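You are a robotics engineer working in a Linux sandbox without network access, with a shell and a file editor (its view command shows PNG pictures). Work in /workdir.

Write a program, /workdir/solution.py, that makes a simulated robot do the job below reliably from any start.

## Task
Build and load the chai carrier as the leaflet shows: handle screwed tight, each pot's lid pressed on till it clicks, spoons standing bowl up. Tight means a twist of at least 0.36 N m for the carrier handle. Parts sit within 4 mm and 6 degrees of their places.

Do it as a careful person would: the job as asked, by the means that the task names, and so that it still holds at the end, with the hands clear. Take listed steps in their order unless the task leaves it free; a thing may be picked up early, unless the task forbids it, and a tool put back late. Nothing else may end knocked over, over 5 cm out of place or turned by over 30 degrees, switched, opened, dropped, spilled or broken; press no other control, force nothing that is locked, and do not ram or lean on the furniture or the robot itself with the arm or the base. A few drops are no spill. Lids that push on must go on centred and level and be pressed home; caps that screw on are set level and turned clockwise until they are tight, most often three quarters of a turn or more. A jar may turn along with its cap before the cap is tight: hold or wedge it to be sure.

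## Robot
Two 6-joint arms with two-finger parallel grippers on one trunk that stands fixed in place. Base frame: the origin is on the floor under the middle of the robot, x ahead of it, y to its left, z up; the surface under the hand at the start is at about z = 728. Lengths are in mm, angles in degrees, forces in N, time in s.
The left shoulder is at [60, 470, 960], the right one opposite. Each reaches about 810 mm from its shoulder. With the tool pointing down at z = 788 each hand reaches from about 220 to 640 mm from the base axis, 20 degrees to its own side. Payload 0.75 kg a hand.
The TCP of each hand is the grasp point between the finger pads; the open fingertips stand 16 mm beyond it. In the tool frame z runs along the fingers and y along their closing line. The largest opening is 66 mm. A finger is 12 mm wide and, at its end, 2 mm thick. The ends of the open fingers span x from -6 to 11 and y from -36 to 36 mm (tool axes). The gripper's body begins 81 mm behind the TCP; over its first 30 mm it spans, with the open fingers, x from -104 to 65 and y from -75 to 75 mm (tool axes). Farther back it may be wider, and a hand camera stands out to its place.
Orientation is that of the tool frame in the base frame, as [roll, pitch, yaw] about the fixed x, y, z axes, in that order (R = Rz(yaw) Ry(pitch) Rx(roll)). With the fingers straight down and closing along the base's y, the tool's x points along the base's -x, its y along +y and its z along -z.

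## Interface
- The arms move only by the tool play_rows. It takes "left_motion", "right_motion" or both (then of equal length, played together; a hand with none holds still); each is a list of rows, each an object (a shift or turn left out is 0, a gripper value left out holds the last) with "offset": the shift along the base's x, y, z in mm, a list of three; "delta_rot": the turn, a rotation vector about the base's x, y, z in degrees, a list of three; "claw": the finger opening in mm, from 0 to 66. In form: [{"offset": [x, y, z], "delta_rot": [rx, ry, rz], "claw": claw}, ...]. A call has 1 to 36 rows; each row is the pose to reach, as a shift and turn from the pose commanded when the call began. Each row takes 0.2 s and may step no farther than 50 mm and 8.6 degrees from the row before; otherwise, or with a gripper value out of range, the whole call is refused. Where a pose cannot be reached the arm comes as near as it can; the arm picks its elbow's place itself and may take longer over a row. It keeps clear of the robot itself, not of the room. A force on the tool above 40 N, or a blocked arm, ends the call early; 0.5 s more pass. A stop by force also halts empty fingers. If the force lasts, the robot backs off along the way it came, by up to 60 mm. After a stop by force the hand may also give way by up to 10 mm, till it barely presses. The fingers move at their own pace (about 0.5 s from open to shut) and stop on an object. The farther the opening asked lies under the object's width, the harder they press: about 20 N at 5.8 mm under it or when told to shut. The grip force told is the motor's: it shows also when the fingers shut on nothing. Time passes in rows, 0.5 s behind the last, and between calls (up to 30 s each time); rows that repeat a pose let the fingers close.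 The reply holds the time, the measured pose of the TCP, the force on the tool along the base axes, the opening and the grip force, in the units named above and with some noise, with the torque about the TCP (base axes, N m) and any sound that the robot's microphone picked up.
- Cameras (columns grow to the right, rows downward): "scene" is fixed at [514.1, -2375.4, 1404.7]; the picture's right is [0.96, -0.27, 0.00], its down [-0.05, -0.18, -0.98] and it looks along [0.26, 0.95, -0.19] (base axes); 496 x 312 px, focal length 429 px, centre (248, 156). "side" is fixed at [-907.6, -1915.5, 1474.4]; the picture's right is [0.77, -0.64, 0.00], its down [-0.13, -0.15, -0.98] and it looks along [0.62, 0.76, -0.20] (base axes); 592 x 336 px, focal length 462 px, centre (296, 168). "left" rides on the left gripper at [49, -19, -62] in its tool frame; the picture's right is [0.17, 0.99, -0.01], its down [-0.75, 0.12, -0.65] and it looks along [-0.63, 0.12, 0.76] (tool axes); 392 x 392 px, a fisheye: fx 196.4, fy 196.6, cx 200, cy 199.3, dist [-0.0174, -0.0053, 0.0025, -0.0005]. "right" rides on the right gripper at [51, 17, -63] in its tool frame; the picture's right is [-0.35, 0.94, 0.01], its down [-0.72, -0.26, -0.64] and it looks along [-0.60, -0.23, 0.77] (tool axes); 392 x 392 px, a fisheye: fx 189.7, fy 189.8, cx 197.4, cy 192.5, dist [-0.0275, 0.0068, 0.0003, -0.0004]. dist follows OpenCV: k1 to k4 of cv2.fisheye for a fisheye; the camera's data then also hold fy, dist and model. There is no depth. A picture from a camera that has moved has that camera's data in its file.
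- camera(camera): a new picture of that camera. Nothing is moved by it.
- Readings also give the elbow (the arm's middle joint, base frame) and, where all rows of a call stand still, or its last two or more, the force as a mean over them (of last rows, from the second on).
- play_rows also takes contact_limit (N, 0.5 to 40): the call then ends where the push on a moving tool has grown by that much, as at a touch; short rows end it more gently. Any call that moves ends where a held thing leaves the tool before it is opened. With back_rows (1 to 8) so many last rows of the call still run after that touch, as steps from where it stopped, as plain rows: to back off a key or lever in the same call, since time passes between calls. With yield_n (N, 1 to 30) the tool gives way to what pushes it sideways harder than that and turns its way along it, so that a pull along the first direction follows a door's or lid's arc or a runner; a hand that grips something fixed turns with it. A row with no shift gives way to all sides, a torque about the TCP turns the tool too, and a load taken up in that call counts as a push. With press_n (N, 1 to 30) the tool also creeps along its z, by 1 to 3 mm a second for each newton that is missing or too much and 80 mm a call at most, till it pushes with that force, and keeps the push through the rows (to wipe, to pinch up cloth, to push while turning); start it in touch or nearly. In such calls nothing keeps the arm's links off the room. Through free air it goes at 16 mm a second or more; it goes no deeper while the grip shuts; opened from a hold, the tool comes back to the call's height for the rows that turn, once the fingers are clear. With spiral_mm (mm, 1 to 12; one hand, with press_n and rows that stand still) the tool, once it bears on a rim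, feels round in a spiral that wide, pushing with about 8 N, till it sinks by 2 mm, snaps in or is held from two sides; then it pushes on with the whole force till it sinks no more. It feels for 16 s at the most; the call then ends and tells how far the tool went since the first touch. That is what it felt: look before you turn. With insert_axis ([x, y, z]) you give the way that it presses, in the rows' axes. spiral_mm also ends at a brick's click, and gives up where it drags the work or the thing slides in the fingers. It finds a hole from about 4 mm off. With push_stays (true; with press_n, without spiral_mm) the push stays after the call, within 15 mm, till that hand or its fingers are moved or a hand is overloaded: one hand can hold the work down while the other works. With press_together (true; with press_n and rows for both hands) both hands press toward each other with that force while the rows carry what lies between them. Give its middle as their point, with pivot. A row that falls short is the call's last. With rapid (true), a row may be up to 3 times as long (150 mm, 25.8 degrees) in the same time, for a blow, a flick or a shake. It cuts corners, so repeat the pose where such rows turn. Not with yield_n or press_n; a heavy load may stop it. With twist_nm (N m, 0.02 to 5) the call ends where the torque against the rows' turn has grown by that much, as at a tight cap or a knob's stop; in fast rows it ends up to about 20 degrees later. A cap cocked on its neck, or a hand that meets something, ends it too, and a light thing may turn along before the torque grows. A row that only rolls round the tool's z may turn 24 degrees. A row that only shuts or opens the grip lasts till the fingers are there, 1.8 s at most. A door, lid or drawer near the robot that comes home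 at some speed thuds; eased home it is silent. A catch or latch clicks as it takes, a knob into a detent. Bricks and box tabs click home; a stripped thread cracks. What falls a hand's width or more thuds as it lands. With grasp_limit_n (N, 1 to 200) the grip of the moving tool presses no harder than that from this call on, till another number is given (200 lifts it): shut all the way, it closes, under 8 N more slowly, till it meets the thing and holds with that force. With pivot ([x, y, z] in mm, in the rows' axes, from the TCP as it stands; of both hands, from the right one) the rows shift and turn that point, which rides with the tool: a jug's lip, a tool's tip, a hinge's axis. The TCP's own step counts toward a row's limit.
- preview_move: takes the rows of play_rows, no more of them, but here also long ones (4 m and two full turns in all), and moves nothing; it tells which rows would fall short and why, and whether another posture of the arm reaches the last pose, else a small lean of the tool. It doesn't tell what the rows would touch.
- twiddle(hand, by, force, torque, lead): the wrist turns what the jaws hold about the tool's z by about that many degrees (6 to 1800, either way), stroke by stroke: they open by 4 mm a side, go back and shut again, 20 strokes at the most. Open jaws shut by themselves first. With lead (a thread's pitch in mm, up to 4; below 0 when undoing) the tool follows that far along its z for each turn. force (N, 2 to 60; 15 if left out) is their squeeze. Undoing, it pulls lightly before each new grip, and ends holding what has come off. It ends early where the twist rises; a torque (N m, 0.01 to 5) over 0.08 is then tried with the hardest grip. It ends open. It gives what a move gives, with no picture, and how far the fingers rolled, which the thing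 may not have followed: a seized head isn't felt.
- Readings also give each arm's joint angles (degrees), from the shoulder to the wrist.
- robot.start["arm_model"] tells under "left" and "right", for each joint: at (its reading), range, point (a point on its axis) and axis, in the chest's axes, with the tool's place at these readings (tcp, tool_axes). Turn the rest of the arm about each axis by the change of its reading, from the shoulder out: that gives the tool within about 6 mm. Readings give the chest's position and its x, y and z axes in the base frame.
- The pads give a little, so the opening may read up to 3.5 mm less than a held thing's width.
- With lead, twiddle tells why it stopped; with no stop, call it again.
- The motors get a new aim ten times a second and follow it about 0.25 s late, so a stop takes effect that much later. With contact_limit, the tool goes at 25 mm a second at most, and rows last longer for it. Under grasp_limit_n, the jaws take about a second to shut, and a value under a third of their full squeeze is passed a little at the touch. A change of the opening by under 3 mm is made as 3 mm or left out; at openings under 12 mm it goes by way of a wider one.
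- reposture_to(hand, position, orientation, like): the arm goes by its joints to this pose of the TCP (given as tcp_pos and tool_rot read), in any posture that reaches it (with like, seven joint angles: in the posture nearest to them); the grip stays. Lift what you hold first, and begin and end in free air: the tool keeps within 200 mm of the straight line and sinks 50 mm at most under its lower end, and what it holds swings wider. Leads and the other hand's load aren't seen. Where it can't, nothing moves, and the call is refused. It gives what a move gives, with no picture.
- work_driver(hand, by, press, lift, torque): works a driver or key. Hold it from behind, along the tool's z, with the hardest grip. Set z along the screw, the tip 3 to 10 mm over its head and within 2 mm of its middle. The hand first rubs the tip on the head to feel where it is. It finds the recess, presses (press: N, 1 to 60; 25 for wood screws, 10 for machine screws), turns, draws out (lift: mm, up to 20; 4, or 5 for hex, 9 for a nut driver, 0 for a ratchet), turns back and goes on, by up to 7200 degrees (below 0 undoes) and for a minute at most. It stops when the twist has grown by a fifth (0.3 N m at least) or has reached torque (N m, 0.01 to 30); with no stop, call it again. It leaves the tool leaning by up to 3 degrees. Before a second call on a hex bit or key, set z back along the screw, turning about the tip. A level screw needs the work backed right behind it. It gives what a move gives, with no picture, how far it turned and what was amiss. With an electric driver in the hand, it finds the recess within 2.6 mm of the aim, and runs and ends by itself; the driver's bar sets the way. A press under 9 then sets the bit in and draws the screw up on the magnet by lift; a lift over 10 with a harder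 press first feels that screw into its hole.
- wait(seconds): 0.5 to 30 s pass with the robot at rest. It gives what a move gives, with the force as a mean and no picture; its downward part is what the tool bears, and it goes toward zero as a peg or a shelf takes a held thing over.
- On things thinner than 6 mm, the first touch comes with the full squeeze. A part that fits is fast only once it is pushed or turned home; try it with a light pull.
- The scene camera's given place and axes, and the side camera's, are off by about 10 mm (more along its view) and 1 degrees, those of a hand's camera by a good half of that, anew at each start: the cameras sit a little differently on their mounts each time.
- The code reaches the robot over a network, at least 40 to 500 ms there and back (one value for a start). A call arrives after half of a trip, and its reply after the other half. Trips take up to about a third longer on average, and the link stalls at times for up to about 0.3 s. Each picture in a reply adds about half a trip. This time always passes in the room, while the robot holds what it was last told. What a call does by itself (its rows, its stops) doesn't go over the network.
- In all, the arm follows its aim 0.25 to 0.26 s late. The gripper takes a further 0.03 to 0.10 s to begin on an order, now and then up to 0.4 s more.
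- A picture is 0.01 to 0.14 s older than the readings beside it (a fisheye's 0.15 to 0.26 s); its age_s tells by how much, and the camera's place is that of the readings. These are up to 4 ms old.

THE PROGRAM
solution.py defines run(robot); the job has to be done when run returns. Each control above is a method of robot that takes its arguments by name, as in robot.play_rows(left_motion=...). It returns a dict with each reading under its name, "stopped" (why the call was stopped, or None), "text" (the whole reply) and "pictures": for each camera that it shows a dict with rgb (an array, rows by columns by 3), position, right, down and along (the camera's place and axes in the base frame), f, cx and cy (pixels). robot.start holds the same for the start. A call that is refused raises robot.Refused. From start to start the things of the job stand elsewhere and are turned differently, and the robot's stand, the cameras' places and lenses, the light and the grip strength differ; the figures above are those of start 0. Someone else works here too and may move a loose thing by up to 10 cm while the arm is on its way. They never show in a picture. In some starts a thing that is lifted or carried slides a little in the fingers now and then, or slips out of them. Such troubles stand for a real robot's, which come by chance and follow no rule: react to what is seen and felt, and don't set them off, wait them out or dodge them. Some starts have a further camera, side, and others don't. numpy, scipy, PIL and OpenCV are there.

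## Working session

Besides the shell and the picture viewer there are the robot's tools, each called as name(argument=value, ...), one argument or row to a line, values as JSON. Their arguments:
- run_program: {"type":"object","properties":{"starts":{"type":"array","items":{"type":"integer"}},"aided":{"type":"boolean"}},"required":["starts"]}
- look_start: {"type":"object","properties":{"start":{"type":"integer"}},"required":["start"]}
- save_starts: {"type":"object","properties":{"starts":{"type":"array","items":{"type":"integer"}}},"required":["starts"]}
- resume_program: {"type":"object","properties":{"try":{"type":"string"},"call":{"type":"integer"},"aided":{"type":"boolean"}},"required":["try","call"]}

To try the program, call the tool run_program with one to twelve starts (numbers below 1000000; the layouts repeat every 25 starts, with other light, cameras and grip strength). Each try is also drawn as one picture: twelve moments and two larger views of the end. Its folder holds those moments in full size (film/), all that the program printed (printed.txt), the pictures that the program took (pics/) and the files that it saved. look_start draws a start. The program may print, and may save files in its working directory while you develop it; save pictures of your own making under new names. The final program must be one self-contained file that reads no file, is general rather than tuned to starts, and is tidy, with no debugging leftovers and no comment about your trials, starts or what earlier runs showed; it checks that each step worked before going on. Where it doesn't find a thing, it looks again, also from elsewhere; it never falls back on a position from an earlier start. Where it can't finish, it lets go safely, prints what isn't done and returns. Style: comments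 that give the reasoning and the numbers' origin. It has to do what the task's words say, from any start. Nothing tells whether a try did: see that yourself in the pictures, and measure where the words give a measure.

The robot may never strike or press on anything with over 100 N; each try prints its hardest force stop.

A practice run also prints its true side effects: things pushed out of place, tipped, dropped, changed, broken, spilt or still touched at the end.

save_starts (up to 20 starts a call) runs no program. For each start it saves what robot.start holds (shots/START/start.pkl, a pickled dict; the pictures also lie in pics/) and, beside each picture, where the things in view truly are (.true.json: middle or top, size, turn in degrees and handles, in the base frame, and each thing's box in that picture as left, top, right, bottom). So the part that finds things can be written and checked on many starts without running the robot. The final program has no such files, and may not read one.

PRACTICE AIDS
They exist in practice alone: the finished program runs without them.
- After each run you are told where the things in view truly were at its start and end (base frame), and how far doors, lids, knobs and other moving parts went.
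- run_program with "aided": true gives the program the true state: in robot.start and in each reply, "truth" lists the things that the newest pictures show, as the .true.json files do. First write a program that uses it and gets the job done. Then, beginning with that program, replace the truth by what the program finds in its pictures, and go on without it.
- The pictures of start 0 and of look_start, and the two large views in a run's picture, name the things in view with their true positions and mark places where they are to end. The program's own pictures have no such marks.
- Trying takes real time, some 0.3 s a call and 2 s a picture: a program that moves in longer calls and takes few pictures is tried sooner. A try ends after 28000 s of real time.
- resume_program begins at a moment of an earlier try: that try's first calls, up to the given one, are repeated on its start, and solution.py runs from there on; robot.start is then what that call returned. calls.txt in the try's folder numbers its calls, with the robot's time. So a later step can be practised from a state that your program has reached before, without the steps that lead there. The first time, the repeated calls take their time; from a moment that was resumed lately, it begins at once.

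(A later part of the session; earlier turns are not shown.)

View /workdir/view/a095.png

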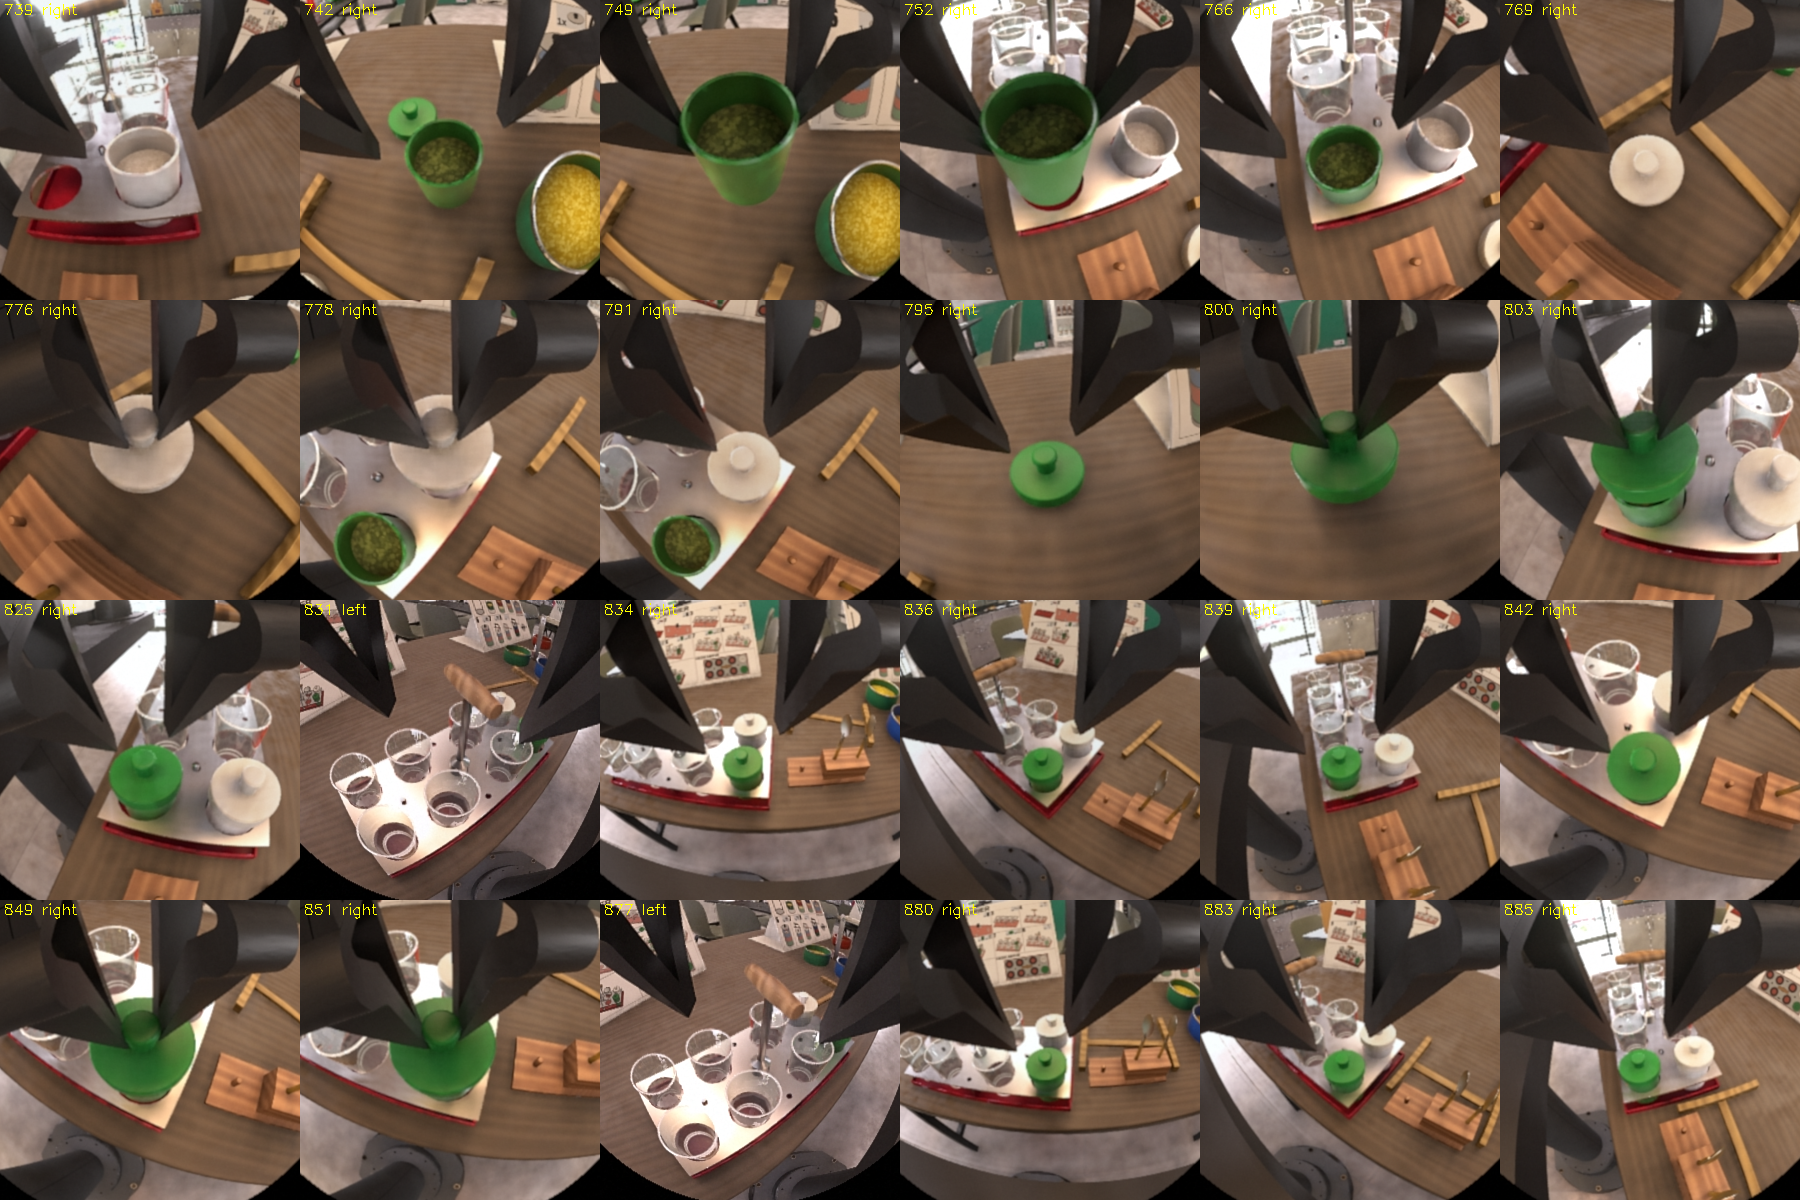

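View /workdir/view/b095.png

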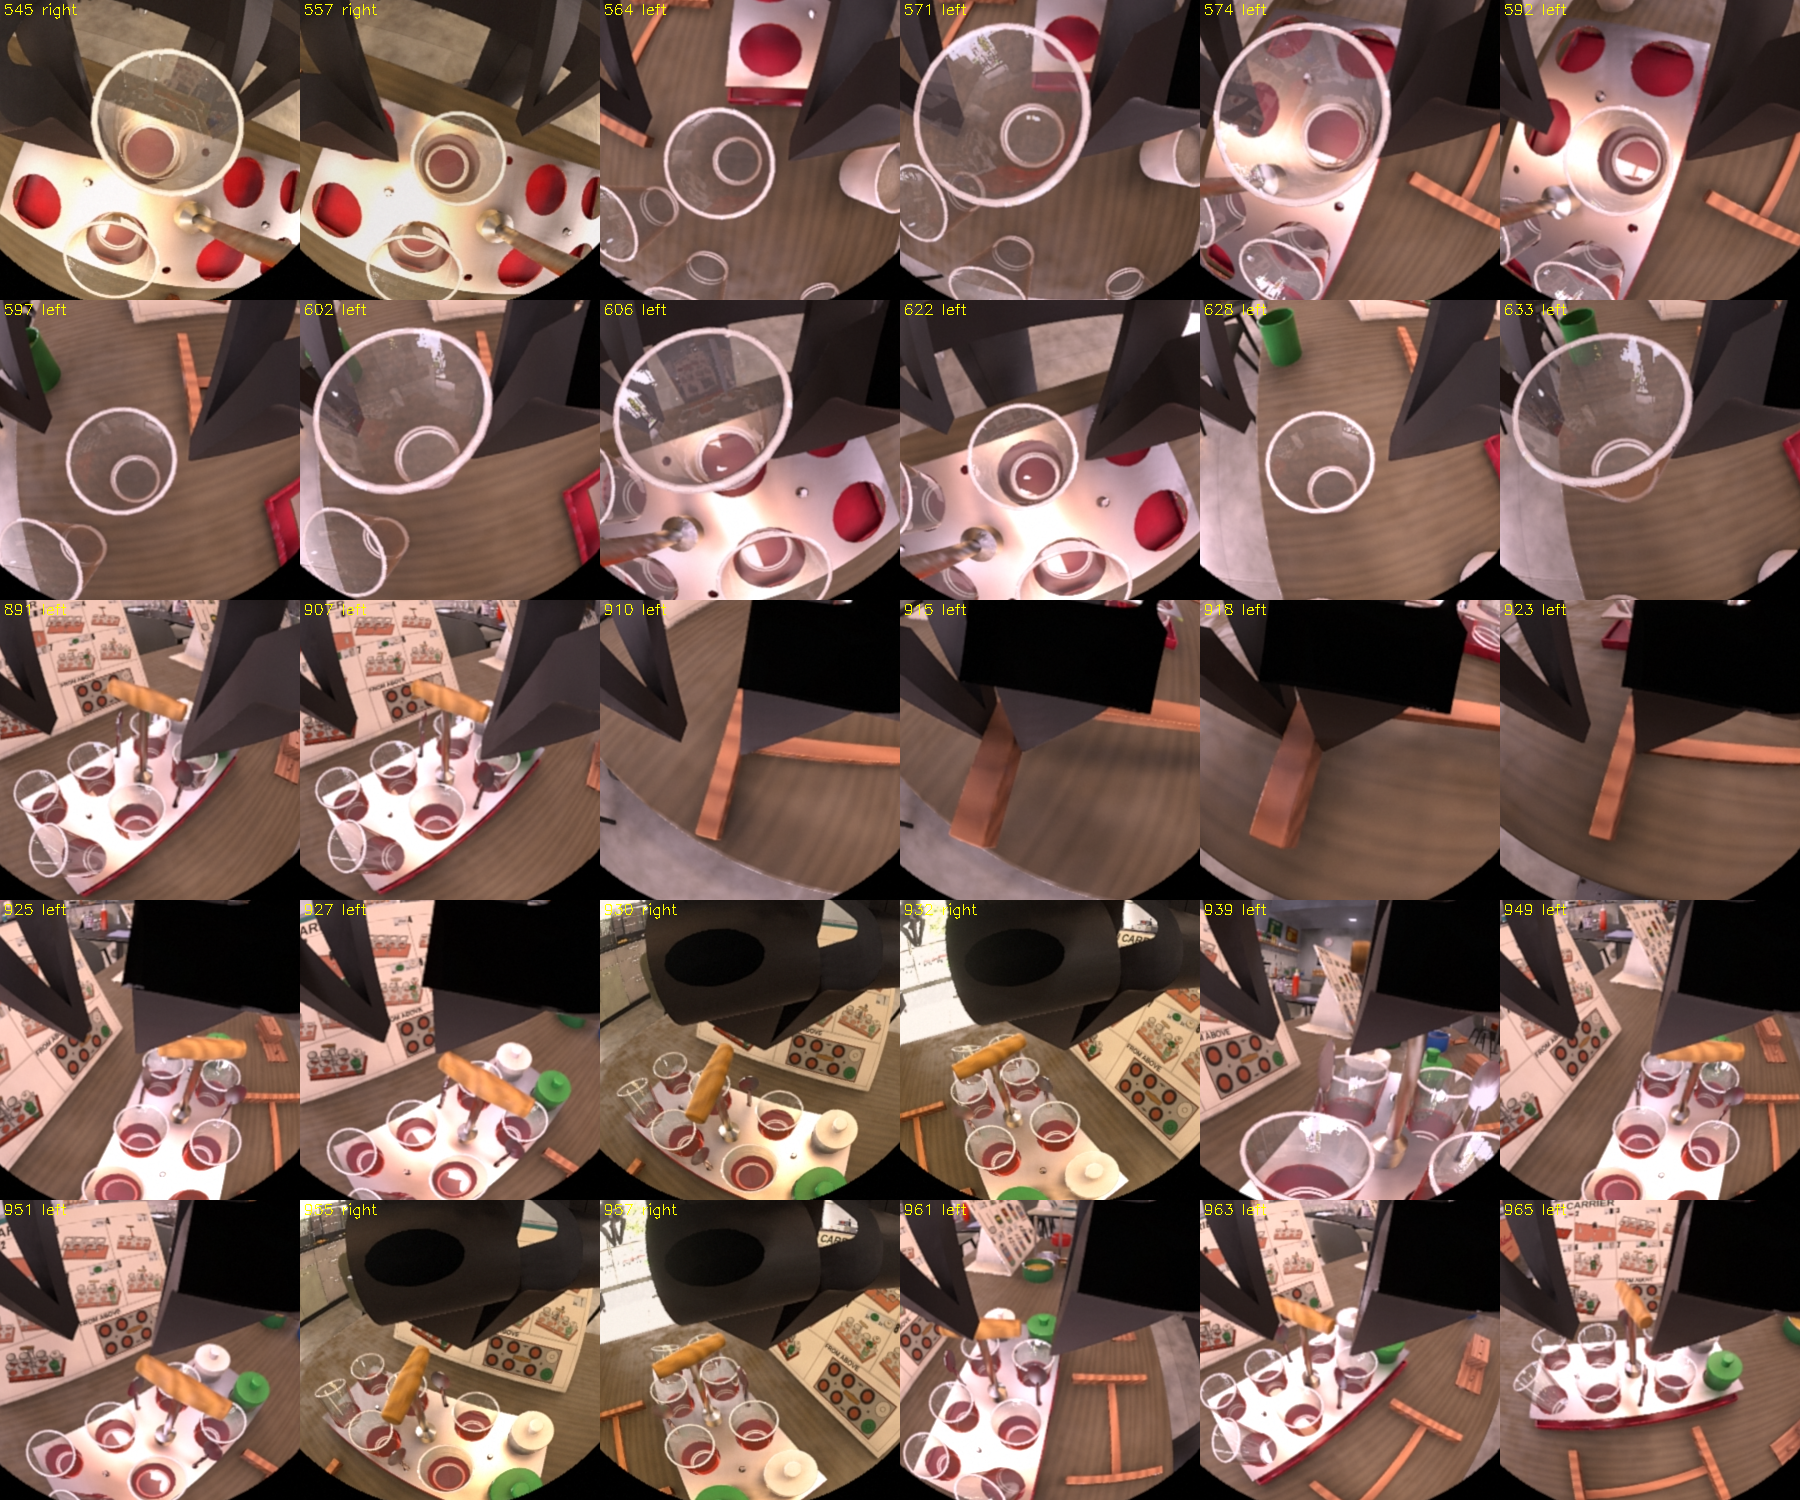

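```bash
cd /workdir; grep -n "def " src/70_skills.py; sed -n '/^def inspect\|^    def inspect/,/^$^$/p' src/70_skills.py | head -120
```

```text
14:def pose_in_fingers(room, view, thing, guess):
28:    def fitted(slide, swing, sway, slack, toll):
42:def check_hold(room, arm):
55:def look_closely(room, arm, thing):
78:def get_ready(room, plan):
88:def reach_for(arm, thing, goal):
98:def grasp(room, plan):
122:def pushing(arm, force):
128:def hangs_lower(arm, by):
132:def enter(arm, rim):
153:def enter_tip(arm, rim):
156:    def height():
184:def lower(arm, goal, beyond=3.0):
196:def centre(arm, goal):
218:def best_place(room, arm, targets, obstacles=None):
229:def skirt_bar(room, arm, over):
241:def hover(room, arm, seats):
266:def release(arm, wider=12):
278:def pick(room, plan):
291:def put_down(room, arm, target):
310:def aside_plan(room, thing, taken):
317:def make_room(room, thing, targets):
319:    def plan_if(other, elsewhere):
342:def draw_near(room, glass):
353:def fetch(room, thing, seats):
380:def choose(room, name, targets):
393:def seated_at(room, name, spot):
397:def on_stud(room, arm):
406:def insert(room, name, spot):
438:def press_on(arm):
440:    def snapped():
457:def spoon_shows(room, spoon, views):
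463:def inspect(room, thing, views):
def inspect(room, thing, views):
    """Make sure that a part which was felt to go home also sits in its seat, within the
    task's 4 mm and 6 degrees. One that is seen out of it, or is not seen from elsewhere
    either, counts as loose again."""
    locate_carrier(room, views, origin(thing.seat))
    thing.pose = room.one("base").pose @ thing.seat
    seated = refit(thing, views, room.resting(), (0.5, 0.5, 0.5, 0.3, 0.3, 10), reaches=(3, 2))
    found = refit(thing, views, room.resting(), (5, 5, 5, 4, 4, 10))
    note('INSPECT', thing.name, seated.merit, found.merit, found.in_view, found.middle - thing.middle, lean(found.pose), rel(thing.kind, origin(thing.seat)))  #DEV
    record('seen', views[0].index, thing.name, found.pose)  #DEV
    differs = norm(found.middle - thing.middle) > 4 or lean(found.pose) > 6
    astray = differs and found.merit > max(1.4, 2 * seated.merit)
    if thing.kind == "spoon":  # it topples unless it is in its hole, so it only has to show
        note('spoon shows', spoon_shows(room, thing, views))  #DEV
        astray = (spoon_shows(room, thing, views) < 0.55
                  and spoon_shows(room, thing, look_round(room, thing.middle)) < 0.6)
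    elif thing.kind != "lid" and max(found.merit, seated.merit) < 1.1:  # a lid's click is proof enough
        astray = refit_widely(thing, look_round(room, thing.middle), room.resting()).merit < 1
    if astray:
        thing.pose, thing.seat = found.pose, None
        raise Trouble(f"the {thing.name} does not sit in its place")
```

```bash
cd /workdir; cat src/80_job.py
```

```text
# --------------------------------------------------------------------------------------
# The job.
# --------------------------------------------------------------------------------------
CARRIER_BODY = box((-165, 165), (-77, 77), (0, PLATE_SEAT))


def sink_plate(room, arm, target):
    """Lower the plate over the stud and then the pins; tells whether it got there. Where it
    lands on them it is stirred, aimed 5 mm deeper, which makes some 2 N. A harder push tips it
    in the fingers while the hand sinks on, so only the camera can tell how far it has got."""
    plate = arm.held
    for height in (60, 36, 36, 36):
        room.travel(arm, arm.solve(shift(height * Z) @ target @ inv(arm.in_hand))[0])
        check_hold(room, arm)
        if height < 40 and lean(plate.pose) < 3:
            break
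    hand = inv(level(plate.pose, origin(plate.pose)[2])) @ arm.pose  # a slight sag is left as it is
    arm.settle(shift(32 * Z) @ target @ hand, within=0.6)
    circles = [shift(radius * heading(np.arange(0, 361, 40))) for radius in (1, 1.6, 2.2, 3)]
    turns = [turn(2, angle * np.array([0.5, 1, 0, -0.5, -1])) for angle in (0.6, 1.2, 2)]
    for top, stirs in ((STUD_TOP, circles), (PIN_TOP, turns)):
        landed = top + 3 - PLATE_SEAT  # the plate is 3 mm thick
        goal = shift((landed - 5) * Z) @ target
        for stir in (*stirs, None):
            arm.move(shift(-1.5 * Z) @ goal @ hand, step=2.5)
            check_hold(room, arm)
            note('SINK', landed, (origin(arm.pose) - origin(target @ hand)), untwist(inv(target) @ plate.pose), rel('ring plate'))  #DEV
            if (origin(plate.pose) - origin(target))[2] < landed - 2:
                break
            if stir is None or lean(plate.pose) > 10:
                arm.move(shift(36 * Z) @ target @ hand, step=5)
                return False
            arm.follow(arm.solve(goal @ stir @ hand)[0])
    arm.move(target @ hand, step=2.5)
    return True


def lift_plate(room, plan, sagging):
    """Lift the plate till its lowest edge is clear of the rest. One that is to sag is held
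    lightly meanwhile, so that it does so now, with that edge on the rest, and not on the way."""
    arm, plate, squeeze = plan.arm, plan.thing, 20
    grasp(room, plan)
    for _ in range(12):
        tilt = 180 - lean(arm.in_hand) if sagging else np.inf  # each lift adds 12 degrees at most
        if apply(plate.pose, plate.shape.corners)[:, 2].min() < room.table + PLATE_REST + 8:
            arm.move(shift(25 * Z) @ arm.pose, step=5, grasp_limit_n=squeeze if tilt < 27 else 20 if tilt < 34 else 200)
        elif tilt < 34 and squeeze > (6 if tilt < 20 else 8):
            squeeze = max(squeeze - 4, 6)
            arm.grip(0, grasp_limit_n=squeeze)
        else:
            break
        check_hold(room, arm)
    arm.grip(0, grasp_limit_n=200)


def fit_plate(room):
    """The held plate hides the base, so the empty hand goes there first to measure it. From
    then on the other hand's camera tells by how much the base has moved."""
    base, plate = room.one("base"), room.one("plate")
    seats = shift(PLATE_SEAT * Z) @ HALF_TURN
    sagging = min(arm.strength() for arm in room.arms) < FIRM_GRIP
    plan = Plan(room, plate, base.pose @ seats, grips=SAGGING_GRIPS if sagging else None)
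    arm, views = plan.arm, []
    find_carrier(room, arm.partner)
    watched = base.pose
    get_ready(room, plan)
    for rise in (85, 35):
        room.travel(arm, room.raised(arm, arm.solve(plan.target @ plan.end_grip)[0], rise)[-1])
        views.append(arm.look())
    if not locate_carrier(room, views, STUD_TOP * Z):
        raise Trouble("the base is not where it was")
    correction = base.pose @ inv(watched)
    note('correction', sagging, untwist(inv(watched) @ base.pose))  #DEV
    lift_plate(room, plan, sagging)
    aside = arm.q
    for aim in AIMS:
        room.travel(arm, aside)
        move_carrier(room, inv(correction) @ base.pose)
        find_carrier(room, arm.partner)
        room.park(arm.partner)
        note('watched', untwist(inv(watched) @ base.pose), tsay('base'))  #DEV
        move_carrier(room, correction @ (base.pose if apart(base.pose, watched) > 1.5 else watched))
        target = best_place(room, arm, base.pose @ seats)
        if sink_plate(room, arm, shift(aim) @ target):
            break
    else:
        raise Trouble("the plate does not go over the stud and the pins")
    release(arm)
    found = refit(Thing("plate", target), [arm.look()], slack=(6, 6, 6, 4, 4, 4), reaches=(10, 8, 6, 4, 3, 2))
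    plate.pose, off = found.pose, untwist(inv(target) @ found.pose)
    note('INSPECT plate', found.merit, off, rel('ring plate'))  #DEV
    if found.merit < 1 or abs(off[2]) > 4.5 or norm(off[3:5]) > 2.5:  # on one pin it would lean by 3 degrees
        raise Trouble("the plate does not lie flat on the sleeve")
    plate.seat = inv(base.pose) @ target
    move_carrier(room, level(plate.pose @ inv(plate.seat), origin(base.pose)[2]))


def straight_way(start, goal, step):
    return np.array([between(start, goal, part) for part in np.linspace(0, 1, int(apart(start, goal) / step) + 2)])


def tow_way(room, goal):
    """Poses by which the carrier slides to about the goal, keeping as far as it can from
    what stands beside its way. Found stage by stage on a lattice."""
    line = straight_way(room.one("base").pose, goal, 8)
    side, yaw = combos(np.arange(-60, 61, 4), np.arange(-22.5, 23, 1.5))
    poses = line[:, None] @ shift(np.outer(side, X)) @ turn(2, yaw)
    others = room.obstacles(room.carrier() + room.all("rest"))
    gaps = np.array([clearance(row, [CARRIER_BODY], others) for row in poses])
    costs = np.exp(-gaps / 4) + 0.01 * ((side / 30)**2 + (yaw / 10)**2)

    def excess(arm, points, reach):
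        return np.maximum(norm((points - origin(arm.shoulder))[..., :2]) - reach, 0)

    # In the end, one hand has to stand upright over the stud, and one that reaches the spoons
    # has to get round behind the handle. The reaches follow from the arm's links.
    ends, spoons = poses[-1], room.one("block").middle
    costs[-1] = 4 * costs[-1] + 0.1 * np.min([excess(arm, origin(ends), 555) for arm in room.arms], 0) + 0.02 * np.min(
        [excess(arm, spoons, 740) + excess(arm, origin(ends @ shift([-150 * arm.sign, 58, 0])), 530)
         for arm in room.arms], 0)
    steps = cdist(*[np.c_[side / 4, yaw / 1.5]] * 2)
    steps = np.where(steps < 1.5, 0.004 * steps, np.inf)
    total, came = np.where((side == 0) & (yaw == 0), 0, np.inf), []
    for cost in costs[1:]:
        came.append((total + steps).argmin(1))
        total = (total + steps).min(1) + cost
    way = [total.argmin()]
    for before in came[::-1]:
        way.insert(0, before[way[0]])
    note('tow gap', gaps[np.arange(len(way)), way].min())  #DEV
    return poses[np.arange(len(way)), way]


def slide_carrier(room, arm, way, hand):
    """Take the hand along with the carrier, keeping its pose in the carrier's axes."""
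    q, ok = arm.solve(way @ hand)
    if not ok.all():
        raise Trouble("the carrier's way is out of reach")
    arm.follow(q[1:])
    arm.follow([2 * q[-1] - arm.q])  # the soft arm lags under the drag: go on by as much
    note('towed', untwist(inv(arm.true_pose(q[-1])) @ arm.pose), tsay('base'), tsay('handle'))  #DEV
    arm.follow([arm.q])
    move_carrier(room, level(arm.pose @ inv(hand), room.table))


def rest_spots(room, stations, spots=None):
    """Where the plate's rest may go, on the given spots or anywhere free, and what will be in
    the way when it is taken from there: the carrier at the stations, with its handle and with
    the glasses, or with the pots too if the glasses are in by now."""
    rest, filled = room.one("rest"), BIG_HOLES[:6 if room.loose("glass") else 8]
    load = np.vstack([SHAPES["base"].spheres, SHAPES["plate"].spheres + [0, 0, PLATE_SEAT, 0],
                      rod(40 * Z, 150 * Z, 6, 10), spheres(ring(172 * Z, 32, 16)[:, :3], 10)]
                     + [rod(hole + 30 * Z, hole + 80 * Z, 33, 15) for hole in filled])
    later = np.vstack([room.obstacles(room.carrier() + [rest])]
                      + [spheres(apply(pose, load[:, :3]), load[:, 3]) for pose in stations])
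    if spots is None:
        spots = (free_spots(room, rest, later, 4)[:, None] @ HALF_TURN).reshape(-1, 4, 4)
    return spots, later


def move_rest(room, stations, spots=None, limit=None):
    """Put the rest elsewhere; with a limit, only if that can be done at a lower cost."""
    spots, later = rest_spots(room, stations, spots)
    plan = Plan(room, room.one("rest"), spots, later=later)
    if limit is None or plan.cost < limit:
        pick(room, plan)
        put_down(room, plan.arm, plan.target)


def lay_rest_aside(room, arm, fallback):
    spots, later = rest_spots(room, [room.one("base").pose])
    put_down(room, arm, best_place(room, arm, np.vstack([spots, [fallback]]), later))


def rake_plan(room, glass, pull):
    """A plan that sets the rest down round a glass, 12 mm clear of its rim, with room to be pulled."""
    rest, arm = room.one("rest"), room.nearest_arm(glass.middle)
    way, side, end = combos(np.arange(-60, 61, 10), (46, -46), (0, 180))
    axes = shift([*glass.middle[:2], room.table]) @ turn(2, arm.outward(glass.middle) + way)
    stages = [axes @ shift(step - 42 * X - np.outer(side, Y)) @ turn(2, end)
              for step in (0 * Z, 100 * Z, -pull / 2 * X, -pull * X)]
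    gaps = np.min([clearance(stage, rest.shape.pieces, room.obstacles([rest, glass])) for stage in stages], 0)
    return Plan(room, rest, stages[0][gaps > 5], relay=True)


def rake_in(room, glass):
    """Draw in a glass that is beyond the fingers' reach, with an end bar of the plate's rest set
    down behind its foot: pulled so low down, it slides and does not tip. Tells whether it could."""
    if apart(glass.pose, room.nearest_arm(glass.middle).shoulder) < 720:  # then it is hemmed in, not too far
        return False
    for pull in (90, 70, 50):
        plan = rake_plan(room, glass, pull)
        if plan.cost < np.inf:
            break
    else:
        return False
    arm, before = plan.arm, glass.middle
    inward = -np.sign(apply(inv(plan.target), glass.middle)[0]) * axis_of(plan.target, 0)
    pick(room, plan)
    if not plan.final:  # the rest first has to lie otherwise
        put_down(room, arm, plan.target)
        return True
    goal = plan.target @ inv(arm.in_hand)
    room.travel(arm, arm.solve(shift(100 * Z) @ goal)[0])
    room.in_work = glass
    look_closely(room, arm, glass)
    goal = shift((glass.middle - before) * [1, 1, 0]) @ goal
    arm.settle(shift(95 * Z) @ goal, within=1.5)
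    if lower(arm, goal, 0) > 10:
        raise Trouble("the rest does not get down behind the glass")
    for step in (pull * inward, (pull - 18) * inward, (pull - 18) * inward + 100 * Z):
        arm.move(shift(step + 2 * Z) @ goal, step=6)
        note('RAKE', origin(arm.pose) - origin(goal) - step, tsay('glass')[-1:], *feel(arm))  #DEV
    glass.pose = shift((pull - 18) * inward) @ glass.pose  # the bar met its foot after 18 mm
    lay_rest_aside(room, arm, arm.taken_from)
    return True


def rests_in_way(room, way):
    return [rest for rest in room.all("rest") if clearance(way, [CARRIER_BODY], rest.spheres()).min() < 0]


def tow_plan(room, arm, way):
    plate = room.one("plate")
    others = room.obstacles(room.carrier() + rests_in_way(room, way))
    return Plan(room, plate, way[-1:] @ plate.seat, [arm], others, grips=WEB_GRIPS)


def stud_in_reach(room):
    """Whether an upright hand can come down on the handle's bar."""
    above = frame(apply(room.one("base").pose, (THREAD_START + BAR_HEIGHT + BACK) * Z), -Z, X)
    return any(backward(arm.shoulder, above)[1] < WRIST_REACH for arm in room.arms)


def has_arrived(room, goal):
    """The carrier swivels in the fingers and may stay behind, which matters at the reach's limit."""
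    return apart(room.one("base").pose, goal) < (25 if stud_in_reach(room) else 6)


def tow(room, arm, way):
    """Pull the carrier along by its plate. Should the fingers lose it, they take it anew,
    since half way the carrier leaves no spot for the rest in the other hand."""
    goal = way[-1]
    for _ in range(3):
        try:
            grasp(room, tow_plan(room, arm, way))
            slide_carrier(room, arm, way, inv(way[0]) @ arm.pose)
        except Trouble as trouble:
            print(f"While pulling the carrier: {trouble}.")
            room.failed.append(arm.pose)
        release(arm, 20)
        if not locate_carrier(room, [arm.look()]):
            find_carrier(room, arm)
        if has_arrived(room, goal):
            break
        way = tow_way(room, goal)
    if apart(room.one("base").pose, goal) > 25:
        raise Trouble("the carrier does not come along")
    room.park(arm)


def bring_near(room):
    """The base stands too far off for an upright hand, so it takes the place of the rest: one
    hand holds the rest up while the other pulls the carrier by its plate."""
    if "rest" not in room.homes:
        room.wanted["rest"] = 1
        take_stock(room, [view for arm in room.arms for view in room.look_at(arm, room.centre)],
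                   patch(room.centre, 200))
        room.homes["rest"] = level(room.one("rest").pose, room.table)
    if len(room.arms) == 1:  # then it stands right before that arm
        return
    near, far = room.homes["rest"], room.homes["base"]
    # Nearer than x = 358, a hand would not fit between the carrier and the robot's deck. Beyond
    # 405 an upright hand is stretched; there the table goes on for 120 mm before the rest's middle.
    onward = max(np.clip(origin(near)[0], 358, 405) - origin(near)[0], -30)
    goal = between(near, far, onward / (origin(far) - origin(near))[0])
    rest, way = room.one("rest"), tow_way(room, goal)
    if has_arrived(room, way[-1]):
        return
    pulls = {arm: tow_plan(room, arm, way).cost for arm in room.arms}
    spots, later = rest_spots(room, way[-1:])
    lift = min((Plan(room, rest, spots, [arm], later) for arm in room.arms),
               key=lambda plan: plan.cost + pulls[plan.arm.partner])
    cost = lift.cost + pulls[lift.arm.partner]
    if cost > 7 and rests_in_way(room, way):  # one of the hands is hard put to it: is there room beside the way?
        move_rest(room, way[::-4], limit=cost - min(pulls.values()))
    if not rests_in_way(room, way):
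        return tow(room, min(pulls, key=pulls.get), way)
    pick(room, lift)
    room.park(lift.arm)
    tow(room, lift.arm.partner, way)
    lay_rest_aside(room, lift.arm, lift.target)


def pushing_hands(plate, best):
    """Poses of the shut fingers in touch with the plate's near edge: at the best spot along
    it, or else at those where the load leaves most room."""
    hands = Grips(*[([x, -84, -11], np.arange(20, 161, 10), TILTS[1:9], 16, 0, 0, abs(x - best) / 15)
                    for x in (best, 0, -85, 85)])
    for _ in range(4):
        gaps = clearance(hands.poses, finger_pieces(0), rod([-120, -74, -2], [120, -74, -2], 0, 2))
        hands.poses = shift(np.outer(gaps, Y)) @ hands.poses
    hands.poses = inv(plate.seat) @ shift(PLATE_SEAT * Z) @ hands.poses  # the plate may lie either way round
    return hands


def push_toward(room, home):
    """Push the carrier on by 50 mm at most, along a line through its middle. A line that passes
    beside the middle steers it, as if its friction acted 130 mm out."""
    base, plate = room.one("base"), room.one("plate")
    x, y, _, _, _, yaw = untwist(inv(base.pose) @ home)
    slant = np.clip(x / max(y, 25), -0.35, 0.35)  # more, and the fingers would slide along the edge
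    way = base.pose @ shift(np.outer(np.linspace(-12, np.clip(y - 12, 25, 50), 9), [slant, 1, 0]))
    hands = pushing_hands(plate, -74 * slant + np.clip(130**2 * np.radians(yaw) / max(y, 80), -70, 70))
    plan = Plan(room, plate, way[-1:] @ plate.seat, later=room.obstacles(room.carrier()), grips=hands)
    if plan.cost == np.inf:
        raise Trouble("no hand can get at the carrier's edge")
    note('PUSH', plan.arm.side, plan.cost, x, y, yaw, 180 - lean(plan.grip), bearing(axis_of(plan.grip)), origin(plan.grip))  #DEV
    arm, hand = plan.arm, plate.seat @ plan.grip
    room.park(arm.partner)
    arm.grip(0)
    room.travel(arm, arm.solve(shift(30 * Z) @ way[0] @ hand)[0])
    arm.settle(way[0] @ hand, within=2.5, tries=2)
    slide_carrier(room, arm, way, hand)
    arm.move(base.pose @ shift([0, -25, 25]) @ hand, step=10)
    find_carrier(room)


def clear_way(room, limit=None):
    """Take the rest out of the carrier's way home. This is tried as soon as the glasses have
    left room for it, since pots are handed from arm to arm on that ground."""
    base = room.one("base")
    way = straight_way(base.pose, room.homes["base"], 40)
    if rests_in_way(room, way):
        move_rest(room, [*(way @ shift(12 * X)), *(way @ shift(-12 * X)), base.pose @ shift(-50 * Y)], limit=limit)


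def put_back(room):
    """Push the carrier home, since a grip on the handle might work it loose; then bring the
    rest home. The task allows 50 mm, of which half is left for errors."""
    base, rest, homes = room.one("base"), room.one("rest"), room.homes
    way, lane = straight_way(base.pose, homes["base"], 40), rod(origin(base.pose), origin(homes["base"]), 180, 20)
    for part in [thing for thing in room.things if thing.kind in ROUND and thing.seat is None]:
        if clearance(way, [CARRIER_BODY], part.spheres()).min() < 0:  # left there when the work was broken off
            plan = aside_plan(room, part, np.vstack([room.obstacles([part]), lane]))
            pick(room, plan)
            put_down(room, plan.arm, plan.target)
    for _ in range(10):
        _, y, _, _, _, yaw = untwist(inv(base.pose) @ homes["base"])
        if y < (23 if abs(yaw) < 15 else -5):  # one that is askew may go a little beyond
            break
        clear_way(room)
        push_toward(room, homes["base"])
    if apart(base.pose, homes["base"]) > 40:
        raise Trouble("the carrier has not got back to its place")
    if apart(rest.pose, homes["rest"]) > 30 or abs(wrap(untwist(inv(rest.pose) @ homes["rest"])[5], 180)) > 20:
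        spots = homes["rest"] @ shift(box((0, -15, 15), (0, -15, 15), [0]))
        gaps = clearance(spots, rest.shape.pieces, room.obstacles([rest]))
        spots = spots[:1] if gaps[0] > 20 else spots[gaps >= min(gaps.max(), 6)]
        if room.reserve < 0:  # no hand could bring it back as it lay; its two ends are alike
            spots = np.vstack([spots, spots @ HALF_TURN[1]])
        move_rest(room, [base.pose], spots)


def look_at_bowl(room, spoon):
    """Pictures of a spoon in the carrier from three sides or more. The handle's bar hides it
    from across the carrier, so the far spoon takes both hands' cameras."""
    base, views = room.one("base"), []
    bowl = apply(base.pose @ spoon.seat, BOWL_MIDDLE)
    across, nearest = bearing(bowl - origin(base.pose)), room.nearest_arm(bowl)
    for arm in (nearest, nearest.partner):
        if len(views) < 3:
            views += [view for swing in (-35, 0, 35) if abs(wrap(arm.outward(bowl) + swing - across)) > 22
                      for view in room.look_at(arm, bowl, swing, 20, 140)]
    return views


def bowl_offset(room, spoon):
    """How far the bowl of a spoon in the carrier stands off the upright through its hole.
    Each camera's place is taken from the plate in its picture."""
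    base, views = room.one("base"), look_at_bowl(room, spoon)
    cameras = {view: inv(base.pose) @ view.pose
               for view in views if locate_carrier(room, [view], apply(spoon.seat, 35 * Z))}
    for view, pose in cameras.items():
        view.pose = base.pose @ pose
    foot = apply(base.pose, origin(spoon.seat))
    found = max((refit(Thing("spoon", shift(foot) @ twist(np.r_[0, 0, 0, tilt]) @ turn(2, yaw)), list(cameras),
                       room.resting(spoon), (1, 1, 0.5, 2, 2, 20), foot, (4, 3, 2, 2))
                 for tilt in (0 * Z, *(4 * heading(np.arange(0, 360, 60)))) for yaw in range(0, 180, 45)),
                key=lambda found: found.merit)
    note('BOWL', len(views), len(cameras), found.merit, ((apply(found.pose, BOWL_MIDDLE) - foot) @ base.pose[:3, :3])[:2], rel('spoon', origin(spoon.seat)))  #DEV
    record('bowl', [(v.index, v.pose) for v in cameras], found.pose, base.pose, origin(spoon.seat))  #DEV
    if found.merit < 0.85:  # the glasses veil it, and it is known to stand there
        raise Trouble("the spoon's bowl is not seen")
    spoon.seat = inv(base.pose) @ shift(foot) @ turn(2, bearing(axis_of(found.pose, 0)))
    return (apply(found.pose, BOWL_MIDDLE) - foot) * [1, 1, 0]


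def lead_bowl(room, spoon, off):
    """Lead a spoon's bowl a little past the upright, to where its tip is, in a pinch so light
    that it swivels and does not drag the carrier. Tells whether a hand could get at it."""
    base, stroke = room.one("base"), -off - 2.5 * unit(off)
    spoon.pose, room.reserve = shift(off) @ base.pose @ spoon.seat, 1
    plan = Plan(room, spoon, shift([stroke]) @ spoon.pose, later=room.obstacles([spoon]), grips=BOWL_GRIPS)
    if plan.cost == np.inf:
        return False
    note('PLAN', plan.arm.side, plan.cost, 180 - lean(spoon.pose @ plan.grip), plan.opening, origin(plan.grip)[2])  #DEV
    get_ready(room, plan)
    arm, hand = plan.arm, inv(base.pose) @ spoon.pose @ plan.grip
    room.travel(arm, arm.solve(base.pose @ hand @ shift(-BACK * Z))[0])
    views = [arm.look()]
    if not locate_carrier(room, views, apply(spoon.seat, 35 * Z)):  # from low down, the glasses hide the plate
        found = [refit(glass, views, room.resting()) for glass in room.all("glass")]
        if sum(now.merit > 1.2 and norm(now.middle - glass.middle) < 7
               for now, glass in zip(found, room.all("glass"))) < 2:
            raise Trouble("the carrier is not where it was")
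    reach_for(arm, spoon, base.pose @ hand)
    arm.grip(0, grasp_limit_n=3)
    note('pinched', arm.width, rel('spoon', origin(spoon.seat)))  #DEV
    arm.settle(shift(stroke) @ base.pose @ hand, within=1, tries=3)
    note('moved', origin(arm.pose) - origin(base.pose @ hand) - stroke, rel('spoon', origin(spoon.seat)))  #DEV
    release(arm, plan.opening - arm.width)
    return True


def right_spoons(room):
    """A spoon leans by up to 6 degrees where its tip has gone to the other side of the socket.
    With its bowl within 5 mm, it leans by under 4 degrees and its middle is within the task's 4 mm."""
    for spoon in [spoon for _, spot in SPOONS for spoon in seated_at(room, "spoon", spot)]:
        off, tries = bowl_offset(room, spoon), 0
        while norm(off) > 5 and tries < 6 and lead_bowl(room, spoon, off):
            off, tries = bowl_offset(room, spoon), tries + 1
        if norm(off) > 5:
            print(f"A spoon leans in its hole, with its bowl {norm(off):.0f} mm aside.")


# The task asks for 0.36 N m. The wrist's own friction reads as 0.1 more, and a margin is added.
TIGHT = 0.62
PITCH = 1.25  # an M8 thread


def turn_bar(arm, push):
    """One stroke clockwise, a call at a time since a thread comes tight within a few degrees.
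    Gives the twist at its end."""
    arm.follow([arm.q], effort=pushing(arm, -push * Z))
    twist_felt = 0.0
    while twist_felt < TIGHT and arm.q[5] < 156:
        arm.play([arm.command @ turn(2, min(16 if twist_felt < 0.2 else 2.5, 160 - arm.q[5]))])
        twist_felt = arm.reply[arm.side + "_torque"][2]
        if twist_felt > .17: note('twist', arm.q[5], *feel(arm), tsay('handle'), tsay('base'))  #DEV
    arm.follow([arm.q - 0.5 * np.eye(6)[5]])
    return twist_felt


def on_bar(arm, handle):
    """The upright grip on the handle's bar that leaves the wrist most room to turn it."""
    grips = [frame(apply(handle.pose, (BAR_HEIGHT + 3) * Z), -Z, way * axis_of(handle.pose, 0)) for way in (1, -1)]
    q, ok = arm.solve(np.array(grips))
    return grips[np.where(ok & (q[:, 5] > -160), q[:, 5], np.inf).argmin()]


def stand_handle(room, handle, height, along):
    """Note how high the handle stands on the stud, and which way its bar points."""
    base = room.one("base")
    handle.seat = shift(height * Z) @ turn(2, bearing(along) - bearing(axis_of(base.pose, 0)))
    handle.pose = base.pose @ handle.seat


def find_bar(room, arm, handle):
    """Look how the handle stands on the stud; it may have turned any way."""
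    views, height = [arm.look()], origin(handle.seat)[2]
    found = max((refit(Thing("handle", handle.pose @ turn(2, yaw)), views, slack=(5, 5, 3, 1, 1, 12))
                 for yaw in range(0, 180, 9)), key=lambda found: found.merit)
    note('bar', found.merit, apply(inv(room.one("base").pose), origin(found.pose)), bearing(axis_of(found.pose, 0)), tsay('handle'))  #DEV
    record('seen', views[0].index, 'handle', found.pose)  #DEV
    if found.merit < 1:
        if height > PLATE_SEAT:  # it has not been turned yet, so it may have toppled
            handle.seat, room.in_work = None, handle
        raise Trouble("the handle is not seen on the stud")
    stand_handle(room, handle, height, axis_of(found.pose, 0))
    handle.pose = found.pose


def screw_on_handle(room):
    """One hand holds the carrier by its plate while the other turns the bar from above. A hand
    that works alone presses the carrier onto the table instead: 8 N hold it against some 1 N m."""
    if not stud_in_reach(room):  # the carrier has been moved since
        bring_near(room)
    insert(room, "handle", THREAD_START * Z)
    handle, plate = room.one("handle"), room.one("plate")
    arm = room.nearest_arm(handle.middle)
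    holders = [other for other in room.arms if other is not arm]
    if holders:
        room.fixtures.append(rod(apply(handle.pose, 270 * Z), apply(handle.pose, 370 * Z), 130, 30))  # the turning hand
        plan = Plan(room, plate, plate.pose[None], holders, grips=WEB_GRIPS)
        room.fixtures.pop()
        grasp(room, plan)
    arm.grip(44)
    room.travel(arm, arm.solve(shift(BACK * Z) @ on_bar(arm, handle))[0])
    find_bar(room, arm, handle)
    goal = on_bar(arm, handle)
    room.travel(arm, arm.solve(shift(BACK * Z) @ goal)[0])
    for _ in range(14):  # half a turn each; the thread is about four turns long
        arm.move(goal, step=10)
        arm.settle(goal, within=1.2, tries=2)
        if not 13 < arm.grip(0) < 23:
            raise Trouble("the fingers missed the handle's bar")
        begin = arm.q[5]
        tight = turn_bar(arm, 3 if holders else 8) >= TIGHT
        note('stroke', arm.q[5], origin(arm.pose) - origin(goal), *feel(arm), tsay('handle'), tsay('base'))  #DEV
        goal = goal @ turn(2, arm.q[5] - begin) @ shift((arm.q[5] - begin) / 360 * PITCH * Z)
        stand_handle(room, handle, PLATE_SEAT, axis_of(goal, 0))
        arm.grip(44)
        arm.move(shift(32 * Z) @ goal, step=12)
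        if tight:
            break
        back = arm.q - 180 * np.eye(6)[5]
        if all(arm.follow(np.linspace(arm.q, back, 24)) for _ in range(2)):
            raise Trouble("the hand is stopped as it turns back for the next stroke")
        goal = goal @ turn(2, 180)
    if holders:
        release(holders[0], 20)
        move_carrier(room, plate.pose @ inv(plate.seat))
    else:
        find_carrier(room)
    if not tight:
        raise Trouble("the handle turns but does not come tight")


# The leaflet's steps. Far holes are filled before near ones, which would be in the hand's way.
POTS = (("white", 40), ("green", -40))
SPOONS = list(zip(("far", "near"), SPOON_HOLES + SPOON_SEAT * Z))
STEPS = [
    ("the sleeve on the stud", insert, "sleeve", TRAY_FLOOR * Z),
    ("the ring plate on the base", fit_plate),
    ("the carrier within reach", bring_near),
    ("the handle screwed on tight", screw_on_handle),
    *[(f"glass {i + 1} in its hole", insert, "glass", spot)
      for i, spot in enumerate(box((50, -50, -128), (40, -40), [TRAY_FLOOR]))],
    ("the plate's rest out of the way", clear_way, np.inf),
    *[(f"the {colour} pot in its hole", insert, colour + " pot", [128, y, TRAY_FLOOR]) for colour, y in POTS],
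    *[(f"the {colour} lid pressed on", insert, colour + " lid", [128, y, 66]) for colour, y in POTS],
    *[(f"the {which} spoon in its hole", insert, "spoon", spot) for which, spot in SPOONS],
]
# These are done even where the work had to be broken off.
LAST_STEPS = [
    ("the carrier and the plate's rest back in their places", put_back),
    ("the spoons' lean checked", right_spoons),
]
```

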